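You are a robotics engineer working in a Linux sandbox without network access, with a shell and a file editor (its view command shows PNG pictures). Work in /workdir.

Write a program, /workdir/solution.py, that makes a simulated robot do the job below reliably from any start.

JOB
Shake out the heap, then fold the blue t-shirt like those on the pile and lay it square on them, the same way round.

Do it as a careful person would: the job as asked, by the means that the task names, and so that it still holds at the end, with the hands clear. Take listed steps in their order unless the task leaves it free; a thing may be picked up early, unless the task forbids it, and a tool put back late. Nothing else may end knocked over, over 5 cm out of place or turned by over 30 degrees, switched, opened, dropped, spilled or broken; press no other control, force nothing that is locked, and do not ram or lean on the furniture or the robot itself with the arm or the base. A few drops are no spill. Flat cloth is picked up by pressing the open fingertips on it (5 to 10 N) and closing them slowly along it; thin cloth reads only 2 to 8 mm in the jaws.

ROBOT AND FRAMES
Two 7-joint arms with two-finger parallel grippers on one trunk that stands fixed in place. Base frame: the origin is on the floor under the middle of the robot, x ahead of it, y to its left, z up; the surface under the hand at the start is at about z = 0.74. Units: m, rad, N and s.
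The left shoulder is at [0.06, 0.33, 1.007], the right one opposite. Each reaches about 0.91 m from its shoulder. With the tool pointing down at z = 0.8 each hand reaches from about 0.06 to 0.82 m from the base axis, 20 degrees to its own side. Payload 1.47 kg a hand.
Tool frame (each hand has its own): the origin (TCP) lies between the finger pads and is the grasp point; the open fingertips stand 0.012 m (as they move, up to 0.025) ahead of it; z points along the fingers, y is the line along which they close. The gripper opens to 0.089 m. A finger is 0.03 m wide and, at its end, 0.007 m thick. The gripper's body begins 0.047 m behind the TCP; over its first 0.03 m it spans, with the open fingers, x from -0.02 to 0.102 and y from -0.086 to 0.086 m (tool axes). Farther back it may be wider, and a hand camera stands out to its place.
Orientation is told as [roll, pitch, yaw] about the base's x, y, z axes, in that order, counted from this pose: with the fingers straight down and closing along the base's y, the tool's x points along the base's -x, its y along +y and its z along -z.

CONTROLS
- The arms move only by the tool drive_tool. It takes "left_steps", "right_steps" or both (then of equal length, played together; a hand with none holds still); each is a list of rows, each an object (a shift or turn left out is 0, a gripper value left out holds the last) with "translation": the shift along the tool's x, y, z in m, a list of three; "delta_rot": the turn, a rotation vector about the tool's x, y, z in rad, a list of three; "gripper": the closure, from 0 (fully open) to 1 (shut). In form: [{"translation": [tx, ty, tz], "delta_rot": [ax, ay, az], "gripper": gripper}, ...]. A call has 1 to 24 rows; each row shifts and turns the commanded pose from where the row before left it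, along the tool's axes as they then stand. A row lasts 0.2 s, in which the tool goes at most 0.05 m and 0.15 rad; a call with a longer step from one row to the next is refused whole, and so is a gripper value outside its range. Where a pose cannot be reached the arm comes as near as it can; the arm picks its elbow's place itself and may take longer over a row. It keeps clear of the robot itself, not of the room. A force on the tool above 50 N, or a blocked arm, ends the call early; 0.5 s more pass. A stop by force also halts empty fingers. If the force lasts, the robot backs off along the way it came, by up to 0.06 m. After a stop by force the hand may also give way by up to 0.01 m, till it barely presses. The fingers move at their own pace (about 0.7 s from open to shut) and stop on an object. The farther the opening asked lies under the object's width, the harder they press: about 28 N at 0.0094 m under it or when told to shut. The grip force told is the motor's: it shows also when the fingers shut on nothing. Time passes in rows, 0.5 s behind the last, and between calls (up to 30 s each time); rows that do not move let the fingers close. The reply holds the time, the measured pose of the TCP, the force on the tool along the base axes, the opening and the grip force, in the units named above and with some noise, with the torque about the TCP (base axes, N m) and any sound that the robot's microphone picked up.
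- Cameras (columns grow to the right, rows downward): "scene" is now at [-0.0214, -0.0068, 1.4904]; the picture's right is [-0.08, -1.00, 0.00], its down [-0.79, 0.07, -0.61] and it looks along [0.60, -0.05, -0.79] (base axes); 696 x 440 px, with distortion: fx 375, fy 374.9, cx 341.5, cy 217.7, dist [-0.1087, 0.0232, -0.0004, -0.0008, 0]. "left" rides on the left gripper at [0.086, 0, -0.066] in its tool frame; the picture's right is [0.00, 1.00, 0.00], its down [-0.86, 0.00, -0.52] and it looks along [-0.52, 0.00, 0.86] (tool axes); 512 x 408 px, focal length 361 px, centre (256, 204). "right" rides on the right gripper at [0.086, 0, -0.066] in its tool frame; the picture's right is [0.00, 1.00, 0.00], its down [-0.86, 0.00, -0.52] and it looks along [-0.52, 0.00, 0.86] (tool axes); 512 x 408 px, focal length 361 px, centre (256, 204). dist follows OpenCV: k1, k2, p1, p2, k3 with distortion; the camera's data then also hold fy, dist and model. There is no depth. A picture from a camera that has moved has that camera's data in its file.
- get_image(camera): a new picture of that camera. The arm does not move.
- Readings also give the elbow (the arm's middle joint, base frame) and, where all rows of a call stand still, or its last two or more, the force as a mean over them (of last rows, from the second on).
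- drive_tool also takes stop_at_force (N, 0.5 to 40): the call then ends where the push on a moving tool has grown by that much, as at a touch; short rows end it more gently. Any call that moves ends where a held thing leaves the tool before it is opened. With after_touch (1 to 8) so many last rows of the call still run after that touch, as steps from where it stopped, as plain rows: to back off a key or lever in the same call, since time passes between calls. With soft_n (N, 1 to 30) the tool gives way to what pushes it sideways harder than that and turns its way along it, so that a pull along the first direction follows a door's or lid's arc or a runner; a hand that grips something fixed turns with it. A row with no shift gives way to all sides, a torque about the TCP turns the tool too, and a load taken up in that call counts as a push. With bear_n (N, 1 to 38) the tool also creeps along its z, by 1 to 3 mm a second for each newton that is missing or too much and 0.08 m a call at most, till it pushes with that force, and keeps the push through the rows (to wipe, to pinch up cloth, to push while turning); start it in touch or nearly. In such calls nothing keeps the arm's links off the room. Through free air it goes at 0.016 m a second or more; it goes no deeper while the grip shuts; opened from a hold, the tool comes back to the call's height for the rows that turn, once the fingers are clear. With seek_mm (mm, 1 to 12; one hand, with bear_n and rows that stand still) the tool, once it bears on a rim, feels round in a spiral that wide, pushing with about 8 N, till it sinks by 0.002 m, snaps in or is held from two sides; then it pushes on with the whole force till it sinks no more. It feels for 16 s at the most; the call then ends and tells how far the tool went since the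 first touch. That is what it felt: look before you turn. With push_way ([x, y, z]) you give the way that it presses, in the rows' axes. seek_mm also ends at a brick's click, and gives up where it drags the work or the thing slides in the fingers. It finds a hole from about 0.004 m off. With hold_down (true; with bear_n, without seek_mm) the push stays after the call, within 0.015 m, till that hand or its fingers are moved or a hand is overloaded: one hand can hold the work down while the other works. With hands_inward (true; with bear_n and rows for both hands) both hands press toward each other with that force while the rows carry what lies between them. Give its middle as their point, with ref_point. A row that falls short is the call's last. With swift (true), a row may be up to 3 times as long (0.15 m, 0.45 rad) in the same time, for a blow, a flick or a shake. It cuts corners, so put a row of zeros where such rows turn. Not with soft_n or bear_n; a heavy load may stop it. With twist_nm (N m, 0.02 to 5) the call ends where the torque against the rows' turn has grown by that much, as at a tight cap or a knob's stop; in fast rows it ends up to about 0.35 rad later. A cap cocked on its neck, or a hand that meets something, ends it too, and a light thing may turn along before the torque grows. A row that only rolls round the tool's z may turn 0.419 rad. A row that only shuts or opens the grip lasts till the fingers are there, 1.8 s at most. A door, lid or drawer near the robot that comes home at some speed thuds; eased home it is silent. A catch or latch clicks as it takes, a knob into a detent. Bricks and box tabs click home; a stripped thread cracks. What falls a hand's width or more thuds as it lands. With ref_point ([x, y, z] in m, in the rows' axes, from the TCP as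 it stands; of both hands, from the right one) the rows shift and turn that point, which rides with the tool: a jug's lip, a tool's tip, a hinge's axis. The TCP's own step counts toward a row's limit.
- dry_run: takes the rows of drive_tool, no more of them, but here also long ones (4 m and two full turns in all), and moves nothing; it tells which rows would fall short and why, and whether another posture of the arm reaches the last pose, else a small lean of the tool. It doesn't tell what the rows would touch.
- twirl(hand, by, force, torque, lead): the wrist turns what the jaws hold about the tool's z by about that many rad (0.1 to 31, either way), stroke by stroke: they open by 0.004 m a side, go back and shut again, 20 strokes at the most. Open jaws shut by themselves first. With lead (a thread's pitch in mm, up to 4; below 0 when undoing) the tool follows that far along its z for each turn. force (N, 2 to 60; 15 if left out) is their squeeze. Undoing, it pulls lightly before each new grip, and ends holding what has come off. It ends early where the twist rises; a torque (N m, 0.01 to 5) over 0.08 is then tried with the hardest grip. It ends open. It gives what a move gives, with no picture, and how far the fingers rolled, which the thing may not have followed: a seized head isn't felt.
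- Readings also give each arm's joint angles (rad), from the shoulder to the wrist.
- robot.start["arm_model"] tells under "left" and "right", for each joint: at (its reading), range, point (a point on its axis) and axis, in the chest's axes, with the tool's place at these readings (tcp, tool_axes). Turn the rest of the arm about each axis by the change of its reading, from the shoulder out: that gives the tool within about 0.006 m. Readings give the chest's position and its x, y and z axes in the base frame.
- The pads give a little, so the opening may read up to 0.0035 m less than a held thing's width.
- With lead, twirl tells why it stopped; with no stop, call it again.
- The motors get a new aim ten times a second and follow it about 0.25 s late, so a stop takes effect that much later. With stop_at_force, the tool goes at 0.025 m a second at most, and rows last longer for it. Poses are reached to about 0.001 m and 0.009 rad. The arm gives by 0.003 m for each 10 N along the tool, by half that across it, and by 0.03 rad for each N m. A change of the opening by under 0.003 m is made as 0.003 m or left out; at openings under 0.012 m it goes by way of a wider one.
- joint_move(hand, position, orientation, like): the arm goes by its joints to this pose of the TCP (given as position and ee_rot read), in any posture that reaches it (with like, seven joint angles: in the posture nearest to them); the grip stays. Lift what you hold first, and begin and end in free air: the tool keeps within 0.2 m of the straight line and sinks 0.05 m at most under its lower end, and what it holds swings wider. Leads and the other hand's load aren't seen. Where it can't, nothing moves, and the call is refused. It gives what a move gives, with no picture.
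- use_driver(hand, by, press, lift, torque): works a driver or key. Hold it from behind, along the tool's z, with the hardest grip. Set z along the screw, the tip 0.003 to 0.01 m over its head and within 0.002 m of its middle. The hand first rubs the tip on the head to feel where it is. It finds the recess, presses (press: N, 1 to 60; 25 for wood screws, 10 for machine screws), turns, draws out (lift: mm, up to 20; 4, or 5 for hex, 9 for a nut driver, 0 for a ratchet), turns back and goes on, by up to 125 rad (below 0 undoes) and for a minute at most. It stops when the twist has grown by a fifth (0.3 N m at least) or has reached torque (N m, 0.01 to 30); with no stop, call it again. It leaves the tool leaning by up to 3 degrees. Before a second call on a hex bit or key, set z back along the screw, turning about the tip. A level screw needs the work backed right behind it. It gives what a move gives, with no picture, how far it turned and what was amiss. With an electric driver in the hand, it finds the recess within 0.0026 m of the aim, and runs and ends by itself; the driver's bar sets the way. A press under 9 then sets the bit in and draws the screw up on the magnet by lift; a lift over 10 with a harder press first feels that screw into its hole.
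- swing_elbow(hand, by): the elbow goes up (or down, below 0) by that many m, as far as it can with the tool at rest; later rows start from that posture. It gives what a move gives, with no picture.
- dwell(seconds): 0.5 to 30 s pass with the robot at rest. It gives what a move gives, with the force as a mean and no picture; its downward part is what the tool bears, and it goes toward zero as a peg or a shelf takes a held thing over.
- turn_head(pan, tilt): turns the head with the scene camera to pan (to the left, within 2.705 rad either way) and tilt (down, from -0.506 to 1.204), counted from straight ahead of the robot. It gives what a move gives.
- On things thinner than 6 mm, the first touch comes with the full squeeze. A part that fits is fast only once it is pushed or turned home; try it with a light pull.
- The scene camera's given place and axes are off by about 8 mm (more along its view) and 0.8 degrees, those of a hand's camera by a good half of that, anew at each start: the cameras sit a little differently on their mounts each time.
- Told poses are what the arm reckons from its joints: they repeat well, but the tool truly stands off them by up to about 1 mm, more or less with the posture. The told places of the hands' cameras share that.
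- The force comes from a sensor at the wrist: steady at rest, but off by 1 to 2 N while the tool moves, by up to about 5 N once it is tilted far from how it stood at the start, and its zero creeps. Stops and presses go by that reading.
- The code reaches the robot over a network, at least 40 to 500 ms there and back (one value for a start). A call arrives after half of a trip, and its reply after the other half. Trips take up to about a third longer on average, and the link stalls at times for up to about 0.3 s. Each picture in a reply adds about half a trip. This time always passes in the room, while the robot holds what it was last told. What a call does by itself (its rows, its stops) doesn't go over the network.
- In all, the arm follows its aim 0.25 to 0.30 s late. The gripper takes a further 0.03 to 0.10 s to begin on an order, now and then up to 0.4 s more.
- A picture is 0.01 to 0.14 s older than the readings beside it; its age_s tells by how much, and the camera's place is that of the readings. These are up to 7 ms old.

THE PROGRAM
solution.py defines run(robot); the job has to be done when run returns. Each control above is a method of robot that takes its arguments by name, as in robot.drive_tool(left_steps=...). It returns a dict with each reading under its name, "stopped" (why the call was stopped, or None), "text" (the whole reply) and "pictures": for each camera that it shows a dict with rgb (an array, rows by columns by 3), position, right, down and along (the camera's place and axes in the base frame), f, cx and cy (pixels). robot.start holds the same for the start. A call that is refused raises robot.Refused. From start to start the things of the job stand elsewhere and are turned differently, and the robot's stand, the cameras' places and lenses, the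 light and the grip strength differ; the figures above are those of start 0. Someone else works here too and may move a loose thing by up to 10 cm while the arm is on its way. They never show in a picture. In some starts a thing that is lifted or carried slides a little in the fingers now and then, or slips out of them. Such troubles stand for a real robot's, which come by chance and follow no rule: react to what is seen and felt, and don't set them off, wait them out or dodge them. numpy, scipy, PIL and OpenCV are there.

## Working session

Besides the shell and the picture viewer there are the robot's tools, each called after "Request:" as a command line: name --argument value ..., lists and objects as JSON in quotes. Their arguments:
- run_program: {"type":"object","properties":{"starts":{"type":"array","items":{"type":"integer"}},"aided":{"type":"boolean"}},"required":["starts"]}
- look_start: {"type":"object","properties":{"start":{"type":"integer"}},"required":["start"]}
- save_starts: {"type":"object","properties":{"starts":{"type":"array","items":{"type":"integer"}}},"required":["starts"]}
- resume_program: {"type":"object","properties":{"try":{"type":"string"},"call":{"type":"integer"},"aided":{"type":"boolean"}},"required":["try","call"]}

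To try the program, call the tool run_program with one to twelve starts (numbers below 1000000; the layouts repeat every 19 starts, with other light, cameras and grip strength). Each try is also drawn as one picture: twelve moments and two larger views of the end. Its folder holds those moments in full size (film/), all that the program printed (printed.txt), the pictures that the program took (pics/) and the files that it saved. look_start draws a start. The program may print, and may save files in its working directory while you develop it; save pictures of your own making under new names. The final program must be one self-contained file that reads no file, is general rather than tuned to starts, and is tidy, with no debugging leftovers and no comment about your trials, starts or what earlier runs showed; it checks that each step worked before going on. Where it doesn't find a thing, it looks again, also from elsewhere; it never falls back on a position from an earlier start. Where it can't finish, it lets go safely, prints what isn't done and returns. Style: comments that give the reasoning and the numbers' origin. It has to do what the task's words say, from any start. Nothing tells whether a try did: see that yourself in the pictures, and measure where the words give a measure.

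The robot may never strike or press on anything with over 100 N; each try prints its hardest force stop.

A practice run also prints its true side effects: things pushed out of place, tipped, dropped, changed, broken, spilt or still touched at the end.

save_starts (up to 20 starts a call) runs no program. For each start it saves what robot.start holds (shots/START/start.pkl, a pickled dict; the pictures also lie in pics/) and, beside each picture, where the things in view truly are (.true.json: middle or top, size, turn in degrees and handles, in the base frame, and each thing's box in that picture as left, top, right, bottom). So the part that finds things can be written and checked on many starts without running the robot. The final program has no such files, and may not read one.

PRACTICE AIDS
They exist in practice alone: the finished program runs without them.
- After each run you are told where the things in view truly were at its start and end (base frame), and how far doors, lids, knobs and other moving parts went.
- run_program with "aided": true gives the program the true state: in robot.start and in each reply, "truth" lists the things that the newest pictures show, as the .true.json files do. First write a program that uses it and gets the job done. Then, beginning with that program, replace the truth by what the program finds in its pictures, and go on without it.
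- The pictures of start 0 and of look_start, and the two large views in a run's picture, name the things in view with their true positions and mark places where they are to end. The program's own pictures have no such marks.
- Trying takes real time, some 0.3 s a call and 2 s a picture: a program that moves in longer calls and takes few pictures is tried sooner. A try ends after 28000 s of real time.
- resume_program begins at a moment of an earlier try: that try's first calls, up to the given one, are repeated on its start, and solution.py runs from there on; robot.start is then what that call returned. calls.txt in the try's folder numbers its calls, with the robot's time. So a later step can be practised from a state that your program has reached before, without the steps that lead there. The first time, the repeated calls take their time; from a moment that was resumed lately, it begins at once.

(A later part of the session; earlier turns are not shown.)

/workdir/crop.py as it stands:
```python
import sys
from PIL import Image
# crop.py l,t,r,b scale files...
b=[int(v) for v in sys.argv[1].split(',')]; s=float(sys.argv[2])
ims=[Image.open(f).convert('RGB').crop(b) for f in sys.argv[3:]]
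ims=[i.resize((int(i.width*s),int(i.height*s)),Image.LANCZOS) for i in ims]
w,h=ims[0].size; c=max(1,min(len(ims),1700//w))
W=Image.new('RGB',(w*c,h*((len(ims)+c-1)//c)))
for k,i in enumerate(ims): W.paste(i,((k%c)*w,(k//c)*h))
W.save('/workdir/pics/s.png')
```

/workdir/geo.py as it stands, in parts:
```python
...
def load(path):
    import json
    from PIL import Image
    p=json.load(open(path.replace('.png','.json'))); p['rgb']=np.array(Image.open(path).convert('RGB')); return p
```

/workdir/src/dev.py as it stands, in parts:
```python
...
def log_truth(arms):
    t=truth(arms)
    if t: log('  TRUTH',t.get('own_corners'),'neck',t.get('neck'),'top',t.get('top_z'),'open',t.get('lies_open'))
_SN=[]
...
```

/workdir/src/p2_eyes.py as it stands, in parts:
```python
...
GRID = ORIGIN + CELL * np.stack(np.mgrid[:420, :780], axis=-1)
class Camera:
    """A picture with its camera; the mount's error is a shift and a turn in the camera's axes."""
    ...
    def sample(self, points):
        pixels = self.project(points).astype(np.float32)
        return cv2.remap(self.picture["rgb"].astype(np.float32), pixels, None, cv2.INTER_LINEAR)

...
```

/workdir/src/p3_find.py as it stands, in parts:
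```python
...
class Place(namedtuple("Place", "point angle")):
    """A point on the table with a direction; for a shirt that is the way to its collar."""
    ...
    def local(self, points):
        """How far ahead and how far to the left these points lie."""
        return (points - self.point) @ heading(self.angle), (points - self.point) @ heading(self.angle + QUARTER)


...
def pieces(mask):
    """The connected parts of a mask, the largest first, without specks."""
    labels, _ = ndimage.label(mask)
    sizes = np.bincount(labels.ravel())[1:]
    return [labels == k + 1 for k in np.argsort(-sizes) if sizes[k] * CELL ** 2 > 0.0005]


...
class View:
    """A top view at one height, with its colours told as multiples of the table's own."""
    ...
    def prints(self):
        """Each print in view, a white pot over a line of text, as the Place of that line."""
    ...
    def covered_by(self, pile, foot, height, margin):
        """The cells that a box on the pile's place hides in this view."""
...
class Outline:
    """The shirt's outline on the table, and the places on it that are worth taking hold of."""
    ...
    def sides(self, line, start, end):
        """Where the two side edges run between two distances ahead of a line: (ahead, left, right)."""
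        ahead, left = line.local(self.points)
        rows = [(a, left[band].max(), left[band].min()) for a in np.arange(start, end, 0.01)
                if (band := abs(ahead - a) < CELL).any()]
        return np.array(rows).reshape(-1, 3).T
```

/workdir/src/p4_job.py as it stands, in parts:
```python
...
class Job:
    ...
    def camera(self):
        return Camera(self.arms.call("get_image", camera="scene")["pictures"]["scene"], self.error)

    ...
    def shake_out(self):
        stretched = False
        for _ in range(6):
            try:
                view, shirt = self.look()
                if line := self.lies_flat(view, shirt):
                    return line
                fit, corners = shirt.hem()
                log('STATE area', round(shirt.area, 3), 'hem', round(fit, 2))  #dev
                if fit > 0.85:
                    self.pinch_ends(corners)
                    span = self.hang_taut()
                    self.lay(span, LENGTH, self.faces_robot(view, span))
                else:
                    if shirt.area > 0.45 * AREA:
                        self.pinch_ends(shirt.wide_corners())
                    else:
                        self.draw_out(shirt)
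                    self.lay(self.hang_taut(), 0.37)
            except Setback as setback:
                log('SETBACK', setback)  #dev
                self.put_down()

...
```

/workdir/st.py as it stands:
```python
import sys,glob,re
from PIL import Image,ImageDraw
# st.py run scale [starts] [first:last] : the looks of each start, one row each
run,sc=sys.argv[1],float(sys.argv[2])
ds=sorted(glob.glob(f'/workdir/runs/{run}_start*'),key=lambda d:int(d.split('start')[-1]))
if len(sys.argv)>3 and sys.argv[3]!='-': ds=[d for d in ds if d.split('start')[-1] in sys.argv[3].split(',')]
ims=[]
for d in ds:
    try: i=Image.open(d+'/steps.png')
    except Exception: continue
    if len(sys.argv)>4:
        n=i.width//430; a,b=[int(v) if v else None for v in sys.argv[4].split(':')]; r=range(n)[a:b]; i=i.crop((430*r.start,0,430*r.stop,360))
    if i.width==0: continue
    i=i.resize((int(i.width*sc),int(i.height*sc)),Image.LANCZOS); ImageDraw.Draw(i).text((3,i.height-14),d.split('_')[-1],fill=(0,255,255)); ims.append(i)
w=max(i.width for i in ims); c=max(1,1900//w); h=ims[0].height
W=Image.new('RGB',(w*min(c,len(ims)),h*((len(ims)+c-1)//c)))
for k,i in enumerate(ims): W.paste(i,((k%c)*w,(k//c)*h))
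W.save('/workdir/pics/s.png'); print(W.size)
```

Request:
run_program --starts '[0,1,2,4,5,6,7,11,13,14,15,17]' --aided true

```text
start 0: the program ran to its end; ended at 142 s after 64 calls; force stops 0; side effects: none; picture: runs/026_start0/film.png
truly, at the start (base frame, m): blue t-shirt middle [0.54, -0.007, 0.775], its own corners (two of the hem, then the upper outer ends) [[0.538, -0.072, 0.741], [0.515, -0.007, 0.741], [0.593, 0.087, 0.741], [0.585, -0.001, 0.741]], the middle of its top edge [0.567, -0.002, 0.816], 17% lying open; folded blue t-shirt middle [0.559, -0.37, 0.78], turned -113.0 degrees; folded blue t-shirt middle [0.57, -0.367, 0.759], turned -115.0 degrees; shirt board middle [0.566, -0.37, 0.744], turned -114.0 degrees
truly, at the end (base frame, m): blue t-shirt middle [0.745, 0.033, 0.747], its own corners (two of the hem, then the upper outer ends) [[0.891, -0.133, 0.747], [0.896, 0.178, 0.746], [0.614, 0.225, 0.744], [0.654, -0.147, 0.741]], the middle of its top edge [0.538, 0.022, 0.742], 74% lying open; folded blue t-shirt middle [0.559, -0.37, 0.78], turned -113.0 degrees; folded blue t-shirt middle [0.57, -0.367, 0.759], turned -115.0 degrees; shirt board middle [0.566, -0.37, 0.744], turned -114.0 degrees

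start 1: the program ran to its end; ended at 274 s after 108 calls; force stops 0; side effects: none; picture: runs/026_start1/film.png
truly, at the start (base frame, m): blue t-shirt middle [0.546, 0.014, 0.775], its own corners (two of the hem, then the upper outer ends) [[0.593, -0.032, 0.741], [0.529, -0.004, 0.741], [0.512, 0.116, 0.741], [0.572, 0.051, 0.741]], the middle of its top edge [0.56, 0.037, 0.816], 17% lying open; folded blue t-shirt middle [0.45, -0.347, 0.78], turned -102.0 degrees; folded blue t-shirt middle [0.46, -0.35, 0.759], turned -104.0 degrees; shirt board middle [0.456, -0.346, 0.744], turned -103.0 degrees
truly, at the end (base frame, m): blue t-shirt middle [0.646, 0.026, 0.745], its own corners (two of the hem, then the upper outer ends) [[0.787, -0.135, 0.757], [0.772, 0.186, 0.752], [0.543, 0.194, 0.744], [0.505, -0.151, 0.758]], the middle of its top edge [0.436, 0.029, 0.742], 79% lying open; folded blue t-shirt middle [0.45, -0.347, 0.78], turned -102.0 degrees; folded blue t-shirt middle [0.46, -0.35, 0.759], turned -104.0 degrees; shirt board middle [0.456, -0.346, 0.744], turned -103.0 degrees

start 2: the program ran to its end; ended at 148 s after 64 calls; force stops 0; side effects: none; picture: runs/026_start2/film.png
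truly, at the start (base frame, m): blue t-shirt middle [0.643, -0.052, 0.775], its own corners (two of the hem, then the upper outer ends) [[0.672, -0.11, 0.741], [0.621, -0.064, 0.741], [0.643, 0.056, 0.741], [0.679, -0.025, 0.741]], the middle of its top edge [0.663, -0.034, 0.816], 17% lying open; folded blue t-shirt middle [0.552, -0.362, 0.78], turned -90.0 degrees; folded blue t-shirt middle [0.56, -0.359, 0.759], turned -93.0 degrees
truly, at the end (base frame, m): blue t-shirt middle [0.739, 0.048, 0.747], its own corners (two of the hem, then the upper outer ends) [[0.895, -0.125, 0.747], [0.895, 0.184, 0.745], [0.644, 0.219, 0.741], [0.634, -0.152, 0.741]], the middle of its top edge [0.529, 0.055, 0.742], 75% lying open; folded blue t-shirt middle [0.552, -0.362, 0.78], turned -90.0 degrees; folded blue t-shirt middle [0.56, -0.359, 0.759], turned -93.0 degrees; shirt board middle [0.557, -0.359, 0.744], turned -92.0 degrees

start 4: the program ran to its end; ended at 250 s after 108 calls; force stops 0; side effects: none; picture: runs/026_start4/film.png
truly, at the start (base frame, m): blue t-shirt middle [0.413, -0.01, 0.775], its own corners (two of the hem, then the upper outer ends) [[0.43, -0.073, 0.741], [0.39, -0.016, 0.741], [0.437, 0.096, 0.741], [0.455, 0.009, 0.741]], the middle of its top edge [0.437, 0.003, 0.816], 17% lying open; folded blue t-shirt middle [0.431, -0.336, 0.78], turned -97.0 degrees; folded blue t-shirt middle [0.44, -0.339, 0.759], turned -99.0 degrees; shirt board middle [0.436, -0.334, 0.744], turned -98.0 degrees
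truly, at the end (base frame, m): blue t-shirt middle [0.596, 0.042, 0.746], its own corners (two of the hem, then the upper outer ends) [[0.734, -0.122, 0.752], [0.738, 0.177, 0.779], [0.483, 0.19, 0.741], [0.479, -0.137, 0.741]], the middle of its top edge [0.393, 0.04, 0.742], 78% lying open; folded blue t-shirt middle [0.431, -0.336, 0.78], turned -97.0 degrees; folded blue t-shirt middle [0.44, -0.339, 0.759], turned -99.0 degrees; shirt board middle [0.436, -0.334, 0.744], turned -98.0 degrees

start 5: the program ran to its end; ended at 259 s after 108 calls; force stops 0; side effects: none; picture: runs/026_start5/film.png
truly, at the start (base frame, m): blue t-shirt middle [0.529, -0.112, 0.775], its own corners (two of the hem, then the upper outer ends) [[0.559, -0.17, 0.741], [0.507, -0.123, 0.741], [0.529, -0.004, 0.741], [0.565, -0.084, 0.741]], the middle of its top edge [0.549, -0.094, 0.816], 17% lying open; folded blue t-shirt middle [0.425, -0.427, 0.78], turned -98.0 degrees; folded blue t-shirt middle [0.434, -0.431, 0.759], turned -100.0 degrees; shirt board middle [0.431, -0.425, 0.744], turned -99.0 degrees
truly, at the end (base frame, m): blue t-shirt middle [0.595, 0.029, 0.746], its own corners (two of the hem, then the upper outer ends) [[0.729, -0.137, 0.763], [0.722, 0.185, 0.748], [0.49, 0.194, 0.741], [0.481, -0.107, 0.741]], the middle of its top edge [0.395, 0.03, 0.742], 76% lying open; folded blue t-shirt middle [0.425, -0.427, 0.78], turned -98.0 degrees; folded blue t-shirt middle [0.434, -0.431, 0.759], turned -100.0 degrees; shirt board middle [0.431, -0.425, 0.744], turned -99.0 degrees

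start 6: the program ran to its end; ended at 307 s after 108 calls; force stops 0; side effects: none; picture: runs/026_start6/film.png
truly, at the start (base frame, m): blue t-shirt middle [0.549, -0.273, 0.775], its own corners (two of the hem, then the upper outer ends) [[0.574, -0.333, 0.741], [0.526, -0.283, 0.741], [0.558, -0.166, 0.741], [0.587, -0.249, 0.741]], the middle of its top edge [0.571, -0.257, 0.816], 17% lying open; folded blue t-shirt middle [0.437, -0.57, 0.78], turned -94.0 degrees; folded blue t-shirt middle [0.447, -0.57, 0.759], turned -97.0 degrees; shirt board middle [0.443, -0.567, 0.744], turned -95.0 degrees
truly, at the end (base frame, m): blue t-shirt middle [0.654, 0.032, 0.746], its own corners (two of the hem, then the upper outer ends) [[0.776, -0.126, 0.761], [0.768, 0.169, 0.77], [0.555, 0.194, 0.741], [0.518, -0.151, 0.761]], the middle of its top edge [0.449, 0.026, 0.742], 76% lying open; folded blue t-shirt middle [0.437, -0.57, 0.78], turned -94.0 degrees; folded blue t-shirt middle [0.447, -0.57, 0.759], turned -97.0 degrees; shirt board middle [0.443, -0.567, 0.744], turned -95.0 degrees

start 7: the program ran to its end; ended at 139 s after 64 calls; force stops 0; side effects: none; picture: runs/026_start7/film.png
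truly, at the start (base frame, m): blue t-shirt middle [0.651, -0.083, 0.775], its own corners (two of the hem, then the upper outer ends) [[0.672, -0.144, 0.741], [0.628, -0.091, 0.741], [0.666, 0.024, 0.741], [0.691, -0.061, 0.741]], the middle of its top edge [0.674, -0.068, 0.816], 17% lying open; folded blue t-shirt middle [0.544, -0.357, 0.78], turned -85.0 degrees; folded blue t-shirt middle [0.556, -0.349, 0.759], turned -88.0 degrees; shirt board middle [0.549, -0.354, 0.744], turned -87.0 degrees
truly, at the end (base frame, m): blue t-shirt middle [0.74, 0.043, 0.746], its own corners (two of the hem, then the upper outer ends) [[0.897, -0.119, 0.746], [0.876, 0.189, 0.75], [0.627, 0.245, 0.741], [0.641, -0.164, 0.741]], the middle of its top edge [0.532, 0.043, 0.742], 77% lying open; folded blue t-shirt middle [0.544, -0.357, 0.78], turned -85.0 degrees; folded blue t-shirt middle [0.556, -0.349, 0.759], turned -88.0 degrees; shirt board middle [0.549, -0.354, 0.744], turned -87.0 degrees

start 11: the program ran to its end; ended at 263 s after 108 calls; force stops 0; side effects: none; picture: runs/026_start11/film.png
truly, at the start (base frame, m): blue t-shirt middle [0.535, -0.099, 0.775], its own corners (two of the hem, then the upper outer ends) [[0.557, -0.16, 0.741], [0.512, -0.107, 0.741], [0.55, 0.008, 0.741], [0.575, -0.077, 0.741]], the middle of its top edge [0.558, -0.084, 0.816], 17% lying open; folded blue t-shirt middle [0.469, -0.439, 0.78], turned -72.0 degrees; folded blue t-shirt middle [0.478, -0.426, 0.759], turned -74.0 degrees; shirt board middle [0.474, -0.435, 0.744], turned -73.0 degrees
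truly, at the end (base frame, m): blue t-shirt middle [0.645, 0.026, 0.746], its own corners (two of the hem, then the upper outer ends) [[0.774, -0.136, 0.755], [0.776, 0.178, 0.759], [0.542, 0.204, 0.741], [0.509, -0.142, 0.76]], the middle of its top edge [0.441, 0.024, 0.742], 76% lying open; folded blue t-shirt middle [0.469, -0.439, 0.78], turned -72.0 degrees; folded blue t-shirt middle [0.478, -0.426, 0.759], turned -74.0 degrees; shirt board middle [0.474, -0.435, 0.744], turned -73.0 degrees

start 13: the program ran to its end; ended at 139 s after 64 calls; force stops 0; side effects: none; picture: runs/026_start13/film.png
truly, at the start (base frame, m): blue t-shirt middle [0.586, -0.084, 0.775], its own corners (two of the hem, then the upper outer ends) [[0.614, -0.143, 0.741], [0.564, -0.094, 0.741], [0.59, 0.024, 0.741], [0.623, -0.058, 0.741]], the middle of its top edge [0.607, -0.066, 0.816], 17% lying open; folded blue t-shirt middle [0.493, -0.367, 0.78], turned -95.0 degrees; folded blue t-shirt middle [0.502, -0.368, 0.759], turned -97.0 degrees; shirt board middle [0.499, -0.365, 0.744], turned -96.0 degrees
truly, at the end (base frame, m): blue t-shirt middle [0.717, 0.038, 0.746], its own corners (two of the hem, then the upper outer ends) [[0.857, -0.11, 0.755], [0.871, 0.187, 0.746], [0.589, 0.247, 0.741], [0.573, -0.155, 0.744]], the middle of its top edge [0.51, 0.032, 0.742], 77% lying open; folded blue t-shirt middle [0.493, -0.367, 0.78], turned -95.0 degrees; folded blue t-shirt middle [0.502, -0.368, 0.759], turned -97.0 degrees; shirt board middle [0.499, -0.365, 0.744], turned -96.0 degrees

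start 14: the program ran to its end; ended at 263 s after 108 calls; force stops 0; side effects: none; picture: runs/026_start14/film.png
truly, at the start (base frame, m): blue t-shirt middle [0.563, 0.158, 0.775], its own corners (two of the hem, then the upper outer ends) [[0.583, 0.096, 0.741], [0.54, 0.15, 0.741], [0.582, 0.264, 0.741], [0.604, 0.179, 0.741]], the middle of its top edge [0.587, 0.172, 0.816], 17% lying open; folded blue t-shirt middle [0.47, -0.216, 0.78], turned -100.0 degrees; folded blue t-shirt middle [0.479, -0.22, 0.759], turned -102.0 degrees; shirt board middle [0.475, -0.214, 0.744], turned -101.0 degrees
truly, at the end (base frame, m): blue t-shirt middle [0.649, 0.137, 0.746], its own corners (two of the hem, then the upper outer ends) [[0.786, -0.016, 0.754], [0.771, 0.307, 0.75], [0.54, 0.336, 0.741], [0.55, 0.002, 0.741]], the middle of its top edge [0.442, 0.121, 0.742], 77% lying open

start 15: the program ran to its end; ended at 249 s after 108 calls; force stops 0; side effects: none; picture: runs/026_start15/film.png
truly, at the start (base frame, m): blue t-shirt middle [0.572, -0.01, 0.775], its own corners (two of the hem, then the upper outer ends) [[0.598, -0.069, 0.741], [0.549, -0.02, 0.741], [0.577, 0.098, 0.741], [0.609, 0.016, 0.741]], the middle of its top edge [0.593, 0.007, 0.816], 17% lying open; folded blue t-shirt middle [0.474, -0.378, 0.78], turned -67.0 degrees; folded blue t-shirt middle [0.482, -0.368, 0.759], turned -70.0 degrees; shirt board middle [0.478, -0.373, 0.744], turned -68.0 degrees
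truly, at the end (base frame, m): blue t-shirt middle [0.647, 0.039, 0.747], its own corners (two of the hem, then the upper outer ends) [[0.786, -0.106, 0.746], [0.766, 0.193, 0.755], [0.547, 0.24, 0.742], [0.518, -0.139, 0.764]], the middle of its top edge [0.44, 0.037, 0.742], 74% lying open; folded blue t-shirt middle [0.474, -0.378, 0.78], turned -67.0 degrees; folded blue t-shirt middle [0.482, -0.368, 0.759], turned -70.0 degrees; shirt board middle [0.478, -0.373, 0.744], turned -68.0 degrees

start 17: the program ran to its end; ended at 119 s after 49 calls; force stops 0; side effects: none; picture: runs/026_start17/film.png
truly, at the start (base frame, m): blue t-shirt middle [0.639, 0.185, 0.775], its own corners (two of the hem, then the upper outer ends) [[0.653, 0.121, 0.741], [0.615, 0.179, 0.741], [0.666, 0.289, 0.741], [0.681, 0.202, 0.741]], the middle of its top edge [0.663, 0.197, 0.816], 17% lying open; folded blue t-shirt middle [0.579, -0.185, 0.78], turned -75.0 degrees; folded blue t-shirt middle [0.59, -0.172, 0.759], turned -78.0 degrees; shirt board middle [0.584, -0.181, 0.744], turned -77.0 degrees
truly, at the end (base frame, m): blue t-shirt middle [0.676, 0.194, 0.745], its own corners (two of the hem, then the upper outer ends) [[0.832, 0.026, 0.749], [0.814, 0.361, 0.756], [0.548, 0.444, 0.752], [0.563, -0.06, 0.749]], the middle of its top edge [0.467, 0.18, 0.742], 83% lying open
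```

```bash
cd /workdir; for d in runs/026_*; do echo $d $(grep -E '^STATE|SETBACK|taut|print share|^FLAT' $d/log.txt | cut -c1-60 | sed 's/STATE area/|/'); done; python3 st.py 026 0.55
```

```text
runs/026_start0 | 0.033 hem 0.62 taut 0.448 -> 0.485 | 0.149 hem 1.0 taut 0.297 -> 0.294 print share 0.3 | 0.138 hem 1.0 SETBACK the left hand cannot reach the cloth | 0.138 hem 1.0 SETBACK the left hand cannot reach the cloth | 0.138 hem 1.0 SETBACK the left hand cannot reach the cloth | 0.138 hem 1.0 SETBACK the left hand cannot reach the cloth FLAT None
runs/026_start1 | 0.034 hem 0.6 taut 0.443 -> 0.476 | 0.132 hem 1.0 taut 0.297 -> 0.295 print share 0.28 | 0.137 hem 1.0 taut 0.285 -> 0.271 print share 0.38 | 0.139 hem 1.0 taut 0.279 -> 0.267 print share 0.41 | 0.147 hem 1.0 taut 0.292 -> 0.281 print share 0.37 | 0.149 hem 1.0 taut 0.294 -> 0.281 print share 0.38 FLAT None
runs/026_start11 | 0.034 hem 0.61 taut 0.448 -> 0.483 | 0.143 hem 1.0 taut 0.288 -> 0.28 print share 0.34 | 0.141 hem 1.0 taut 0.286 -> 0.282 print share 0.34 | 0.146 hem 1.0 taut 0.288 -> 0.276 print share 0.3 | 0.143 hem 1.0 taut 0.284 -> 0.276 print share 0.31 | 0.141 hem 1.0 taut 0.287 -> 0.276 print share 0.42 FLAT None
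runs/026_start13 | 0.034 hem 0.62 taut 0.443 -> 0.476 | 0.124 hem 1.0 taut 0.289 -> 0.286 print share 0.28 | 0.143 hem 1.0 SETBACK the left hand cannot reach the cloth | 0.143 hem 1.0 SETBACK the left hand cannot reach the cloth | 0.143 hem 1.0 SETBACK the left hand cannot reach the cloth | 0.143 hem 1.0 SETBACK the left hand cannot reach the cloth FLAT None
runs/026_start14 | 0.034 hem 0.63 taut 0.444 -> 0.477 | 0.121 hem 1.0 taut 0.294 -> 0.3 print share 0.27 | 0.14 hem 1.0 taut 0.289 -> 0.274 print share 0.3 | 0.142 hem 1.0 taut 0.286 -> 0.274 print share 0.24 | 0.14 hem 1.0 taut 0.288 -> 0.273 print share 0.3 | 0.143 hem 1.0 taut 0.284 -> 0.273 print share 0.26 FLAT None
runs/026_start15 | 0.033 hem 0.62 taut 0.445 -> 0.483 | 0.131 hem 1.0 taut 0.283 -> 0.281 print share 0.28 | 0.135 hem 0.98 taut 0.269 -> 0.257 print share 0.3 | 0.139 hem 0.98 taut 0.267 -> 0.259 print share 0.38 | 0.141 hem 1.0 taut 0.289 -> 0.28 print share 0.32 | 0.142 hem 1.0 taut 0.283 -> 0.271 print share 0.41 FLAT None
runs/026_start17 | 0.035 hem 0.63 taut 0.446 -> 0.486 | 0.135 hem 1.0 taut 0.3 -> 0.308 print share 0.28 FLAT Place(point=array([0.63835061, 0.19600034]), angle=np.f
runs/026_start2 | 0.035 hem 0.63 taut 0.448 -> 0.485 | 0.143 hem 1.0 taut 0.298 -> 0.293 print share 0.31 | 0.138 hem 1.0 SETBACK the left hand cannot reach the cloth | 0.138 hem 1.0 SETBACK the left hand cannot reach the cloth | 0.138 hem 1.0 SETBACK the left hand cannot reach the cloth | 0.138 hem 1.0 SETBACK the left hand cannot reach the cloth FLAT None
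runs/026_start4 | 0.031 hem 0.59 taut 0.448 -> 0.484 | 0.116 hem 1.0 taut 0.291 -> 0.29 print share 0.26 | 0.135 hem 1.0 taut 0.279 -> 0.27 print share 0.36 | 0.148 hem 1.0 taut 0.286 -> 0.282 print share 0.36 | 0.144 hem 0.99 taut 0.282 -> 0.27 print share 0.39 | 0.141 hem 0.99 taut 0.276 -> 0.27 print share 0.39 FLAT None
runs/026_start5 | 0.034 hem 0.61 taut 0.449 -> 0.485 | 0.117 hem 1.0 taut 0.277 -> 0.272 print share 0.34 | 0.132 hem 1.0 taut 0.282 -> 0.277 print share 0.34 | 0.147 hem 1.0 taut 0.288 -> 0.278 print share 0.31 | 0.139 hem 1.0 taut 0.287 -> 0.282 print share 0.34 | 0.139 hem 1.0 taut 0.29 -> 0.28 print share 0.37 FLAT None
runs/026_start6 | 0.036 hem 0.61 taut 0.445 -> 0.489 | 0.123 hem 1.0 taut 0.292 -> 0.293 print share 0.28 | 0.143 hem 1.0 taut 0.291 -> 0.28 print share 0.3 | 0.145 hem 1.0 taut 0.288 -> 0.277 print share 0.27 | 0.144 hem 1.0 taut 0.284 -> 0.276 print share 0.27 | 0.14 hem 1.0 taut 0.276 -> 0.262 print share 0.26 FLAT None
runs/026_start7 | 0.034 hem 0.64 taut 0.443 -> 0.476 | 0.132 hem 1.0 taut 0.298 -> 0.292 print share 0.33 | 0.143 hem 1.0 SETBACK the left hand cannot reach the cloth | 0.143 hem 1.0 SETBACK the left hand cannot reach the cloth | 0.143 hem 1.0 SETBACK the left hand cannot reach the cloth | 0.143 hem 1.0 SETBACK the left hand cannot reach the cloth FLAT None
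(1655, 2376)
```

View /workdir/pics/s.png

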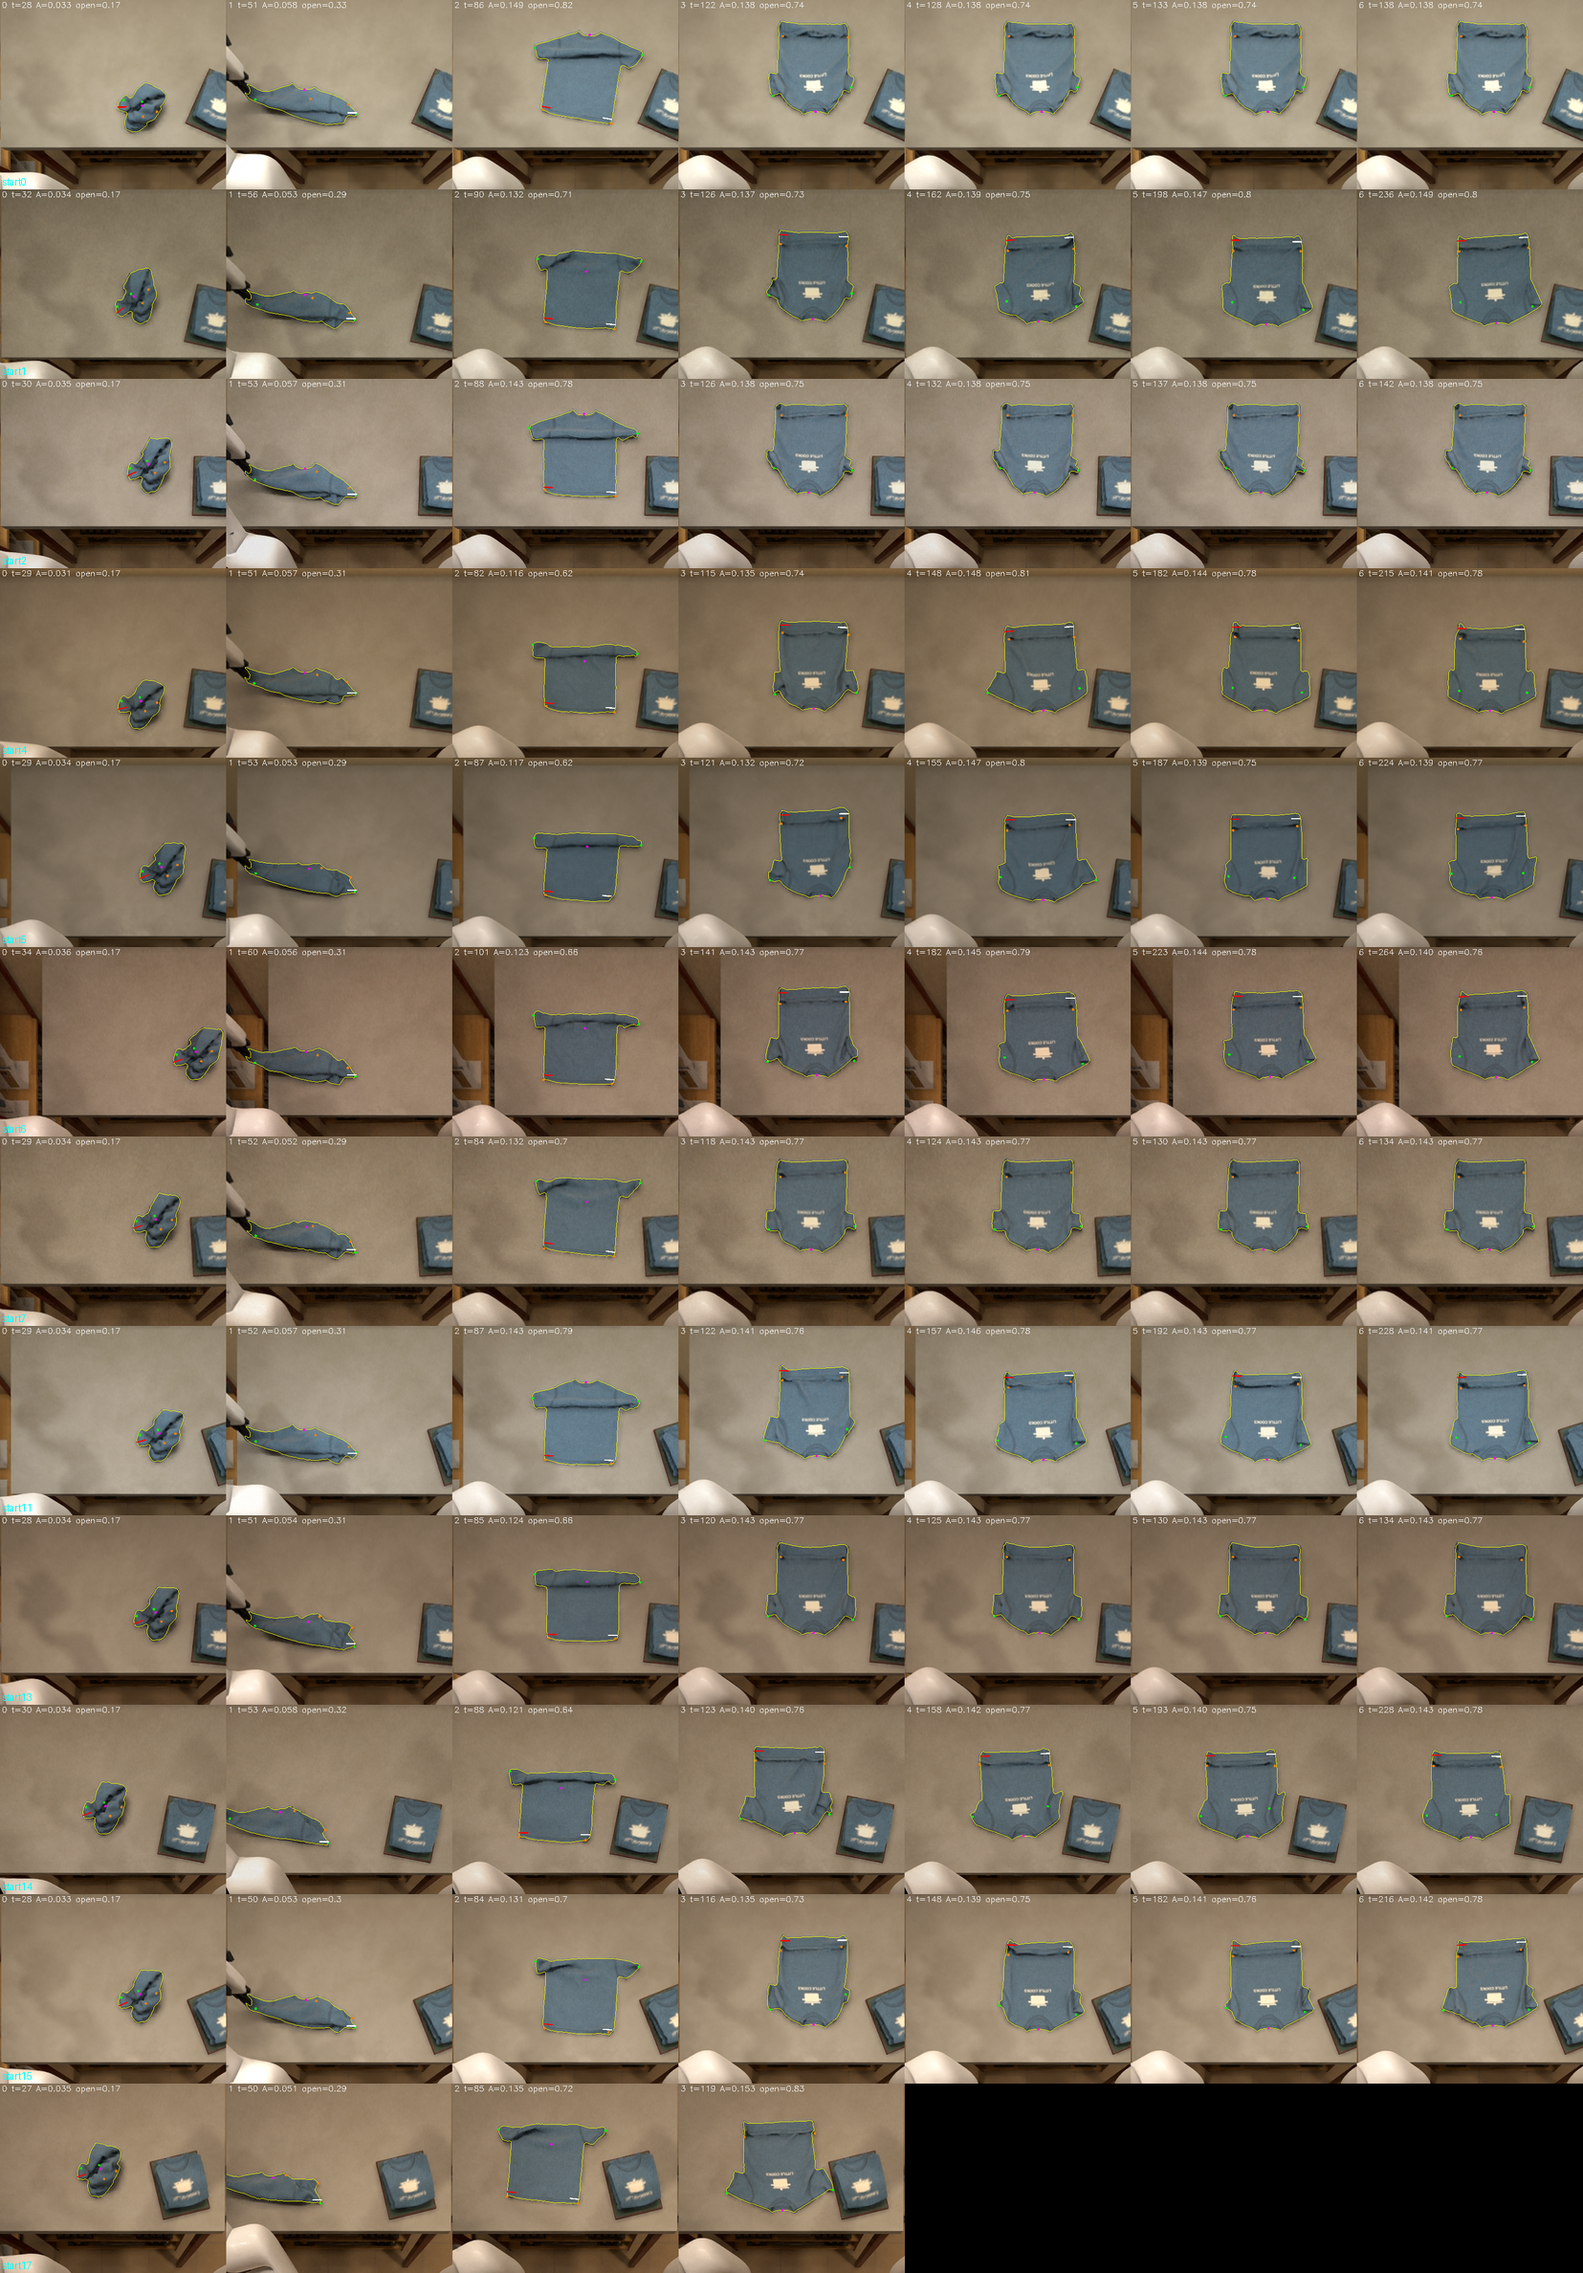

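```bash
cd /workdir; grep -A1 -m1 'print share' runs/026_start0/log.txt runs/026_start4/log.txt | cut -c1-250; sed -n '/^LOOK 2/,/^LOOK 3/p' runs/026_start4/log.txt | cut -c1-200
cat > lib.py <<'E'
import pickle,glob,numpy as np,cv2,time
from PIL import Image
exec(''.join(open('/workdir/src/'+f).read() for f in ('p1_arms.py','p2_eyes.py','p3_find.py')))
def get(f):
    d=pickle.load(open(f,'rb')); cam=Camera(d['pic'],d['err']); v=View(cam,d['table']+0.005); pile=Place(*d['pile'])
    free=~v.covered_by(pile,d['table'],0.05,0.015)&(GRID[...,0]>d['near']-0.03); P=pieces(v.cloth&free)
    t=[t for t in d['truth'] or [] if t['name']=='blue t-shirt']
    return d,v,Outline(P[0]) if P else None,t[0] if t else None
E
cat > t6.py <<'E'
from lib import *
for f in sorted(glob.glob('runs/026_*/look03.pkl')):
    d,v,o,t=get(f)
    for l in v.prints():
        if np.linalg.norm(l.point-o.middle)<0.15:
            a,L,R=o.sides(l,-0.13,-0.02); k=np.polyfit(a,(L+R)/2,1)
            print(f[9:17],'neck',np.round(l.local(np.array(t['neck'][:2])),3),'outline top %.3f'%l.local(o.points)[0].max(),'ang %.1f'%np.degrees(l.angle),'mid slope %.1f off %.3f'%(np.degrees(k[0]),k[1]-0.036*k[0]),'W',np.round((L-R)[[0,5,-1]],3))
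E
python3 t6.py
```

```text
runs/026_start0/log.txt:  print share 0.3
runs/026_start0/log.txt-  TRUTH [[0.535, -0.127, 1.251], [0.545, 0.173, 1.244], [0.557, 0.202, 0.919], [0.552, -0.132, 0.92]] neck [0.591, 0.021, 0.846] top 1.279 open 0.17
--
runs/026_start4/log.txt:  print share 0.26
runs/026_start4/log.txt-  TRUTH [[0.531, -0.123, 1.25], [0.536, 0.177, 1.263], [0.55, 0.192, 0.917], [0.56, -0.121, 0.919]] neck [0.589, 0.025, 0.847] top 1.281 open 0.17
LOOK 2
  TRUTH [[0.384, -0.097, 0.742], [0.413, 0.226, 0.742], [0.706, 0.291, 0.748], [0.662, -0.205, 0.754]] neck [0.627, 0.045, 0.742] top 0.777 open 0.62
STATE area 0.116 hem 1.0
   t=89.1/870 | l [0.431, 0.21, 0.741] tn -0.07 ln 0.01 e 5 F [-1.2, 0.3, 9.5] w 40.0 | r [0.404, -0.074, 0.741] tn -0.08 ln 0.01 e 4 F [0.0, -0.3, 5.7] w 40.5
   t=90.5/904 | l [0.432, 0.21, 0.742] tn -0.07 ln 0.01 e 6 F [-0.6, -2.8, 9.0] w 6.0 | r [0.405, -0.074, 0.742] tn -0.07 ln 0.01 e 4 F [0.3, 1.1, 2.4] w 4.0
   t=92.1/957 | l [0.429, 0.211, 0.808] tn -0.07 ln 0.00 e 3 F [-0.1, -2.5, -0.4] w 5.3 | r [0.405, -0.076, 0.81] tn -0.08 ln 0.00 e 2 F [0.5, 1.8, -0.3] w 4.0
   t=95.9/1058 | l [0.552, 0.167, 1.299] tn -0.21 ln 0.40 e 2 F [-0.2, -0.7, -0.7] w 5.3 | r [0.549, -0.103, 1.301] tn 0.30 ln 0.44 e 2 F [0.7, 0.2, -0.1] w 4.0
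   t=99.1/1111 | l [0.552, 0.167, 1.299] tn -0.21 ln 0.40 e 2 F [0.0, -0.5, -0.7] w 5.3 | r [0.55, -0.103, 1.301] tn 0.30 ln 0.44 e 2 F [0.7, 0.3, -0.6] w 4.0
   t=100.6/1142 | l [0.55, 0.177, 1.299] tn -0.20 ln 0.40 e 165 F [0.0, -3.3, -0.5] w 5.3 | r [0.548, -0.112, 1.302] tn 0.29 ln 0.44 e 166 F [0.3, 2.9, -0.4] w 4.0
   !! stopped in row 1 (left hand): the force on the tool changed by as much as was asked; the commanded pose now lies on the row's line, as far along as the tool got []
  taut 0.291 -> 0.29
   t=101.4/1158 | l [0.549, 0.172, 1.263] tn -0.21 ln 0.28 e 3 F [-1.5, -1.4, 0.9] w 5.3 | r [0.549, -0.108, 1.263] tn 0.29 ln 0.32 e 3 F [-1.1, 1.1, 1.7] w 4.0
  print share 0.26
  TRUTH [[0.531, -0.123, 1.25], [0.536, 0.177, 1.263], [0.55, 0.192, 0.917], [0.56, -0.121, 0.919]] neck [0.589, 0.025, 0.847] top 1.281 open 0.17
   t=107.1/1254 | l [0.72, 0.172, 0.821] tn -0.21 ln 0.05 e 2 F [-0.4, -2.1, -0.2] w 5.3 | r [0.719, -0.111, 0.821] tn 0.29 ln 0.07 e 4 F [0.6, 2.0, 0.7] w 4.0
   t=108.2/1282 | l [0.776, 0.173, 0.77] tn -0.21 ln 0.16 e 2 F [-0.2, -2.3, -0.6] w 5.3 | r [0.775, -0.112, 0.769] tn 0.29 ln 0.24 e 6 F [0.0, 1.9, 0.2] w 4.0
   t=110.2/1302 | l [0.778, 0.173, 0.769] tn -0.21 ln 0.17 e 3 F [-0.2, -0.1, -0.3] w 35.2 | r [0.775, -0.113, 0.768] tn 0.29 ln 0.24 e 7 F [0.6, -0.2, 0.3] w 35.2
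   t=111.8/1308 | l [0.777, 0.173, 0.94] tn -0.21 ln 0.28 e 3 F [0.0, 0.3, 0.1] w 35.2 | r [0.776, -0.112, 0.938] tn 0.29 ln 0.31 e 5 F [0.3, 0.1, 0.8] w 35.2
   park left 113.7 [-0.545, -0.019, -0.012, 1.667, 0.0, 1.487, 0.003]
   park right 115.4 [-0.557, -0.021, -0.005, 1.669, 0.003, 1.489, -0.003]
LOOK 3
start0/l neck [0.171 0.009] outline top 0.185 ang -177.1 mid slope -4.0 off 0.008 W [0.336 0.341 0.338]
start1/l neck [0.173 0.009] outline top 0.182 ang -180.1 mid slope -1.6 off 0.007 W [0.333 0.335 0.335]
start11/ neck [0.172 0.01 ] outline top 0.185 ang -179.3 mid slope -1.7 off 0.001 W [0.333 0.335 0.34 ]
start13/ neck [0.175 0.007] outline top 0.186 ang -179.3 mid slope -0.4 off 0.004 W [0.335 0.34  0.34 ]
start14/ neck [0.175 0.01 ] outline top 0.187 ang -175.9 mid slope -6.0 off -0.004 W [0.331 0.328 0.318]
start15/ neck [0.171 0.018] outline top 0.184 ang -180.9 mid slope -3.4 off 0.004 W [0.328 0.325 0.323]
start17/ neck [0.172 0.01 ] outline top 0.183 ang -177.9 mid slope 1.4 off 0.003 W [0.33  0.338 0.338]
start2/l neck [0.173 0.011] outline top 0.190 ang -182.8 mid slope -0.3 off 0.006 W [0.341 0.341 0.343]
start4/l neck [0.168 0.013] outline top 0.184 ang -179.3 mid slope -1.4 off 0.010 W [0.325 0.32  0.313]
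start5/l neck [0.169 0.014] outline top 0.182 ang -177.1 mid slope 1.0 off 0.003 W [0.328 0.328 0.331]
start6/l neck [0.172 0.015] outline top 0.185 ang -179.2 mid slope -0.8 off 0.004 W [0.338 0.338 0.338]
start7/l neck [0.176 0.01 ] outline top 0.190 ang -180.6 mid slope -1.1 off 0.005 W [0.34  0.34  0.338]
```

```bash
cd /workdir; cat > zoom.py <<'E'
import sys
from lib import *
# zoom.py res half files... : calibrated top views round the shirt
res,half=float(sys.argv[1]),float(sys.argv[2]); T=[]
for f in sys.argv[3:]:
    d,v,o,t=get(f); c=o.middle; n=int(2*half/res)
    X,Y=np.meshgrid(c[0]+half-res*np.arange(n),c[1]+half-res*np.arange(n),indexing='ij')
    im=np.clip(v.camera.sample(np.dstack([X,Y,np.full_like(X,v.z)]))*170/v.table_colour[1],0,255).astype(np.uint8)
    if t:
        for q,col in zip(t['own_corners']+[t['neck']],[(255,128,0),(255,128,0),(0,255,0),(0,255,0),(255,0,255)]): cv2.circle(im,(int((c[1]+half-q[1])/res),int((c[0]+half-q[0])/res)),3,col,-1)
    cv2.putText(im,f[5:].replace('start','').replace('.pkl',''),(3,14),0,0.5,(255,255,255),1); T.append(im)
k=max(1,1700//n); k=min(k,len(T)); T+=[T[0]*0]*(-len(T)%k)
Image.fromarray(np.vstack([np.hstack(T[i:i+k]) for i in range(0,len(T),k)])).save('pics/s.png')
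E
python3 zoom.py 0.001 0.27 runs/026_start{0,17,11}/look03.pkl; cp pics/s.png pics/s1.png; ls runs/026_start0/pics | grep png | tr '\n' ' '; python3 crop.py 200,0,500,260 2 $(ls runs/026_start0/pics/*scene.png | sed -n 8p) $(ls runs/026_start11/pics/*scene.png | sed -n 8p)
```

```text
000_left.png 000_right.png 000_scene.png 006_scene.png 008_scene.png 010_scene.png 014_scene.png 025_scene.png 044_scene.png 055_scene.png 064_scene.png 068_scene.png 072_scene.png 076_scene.png 
```

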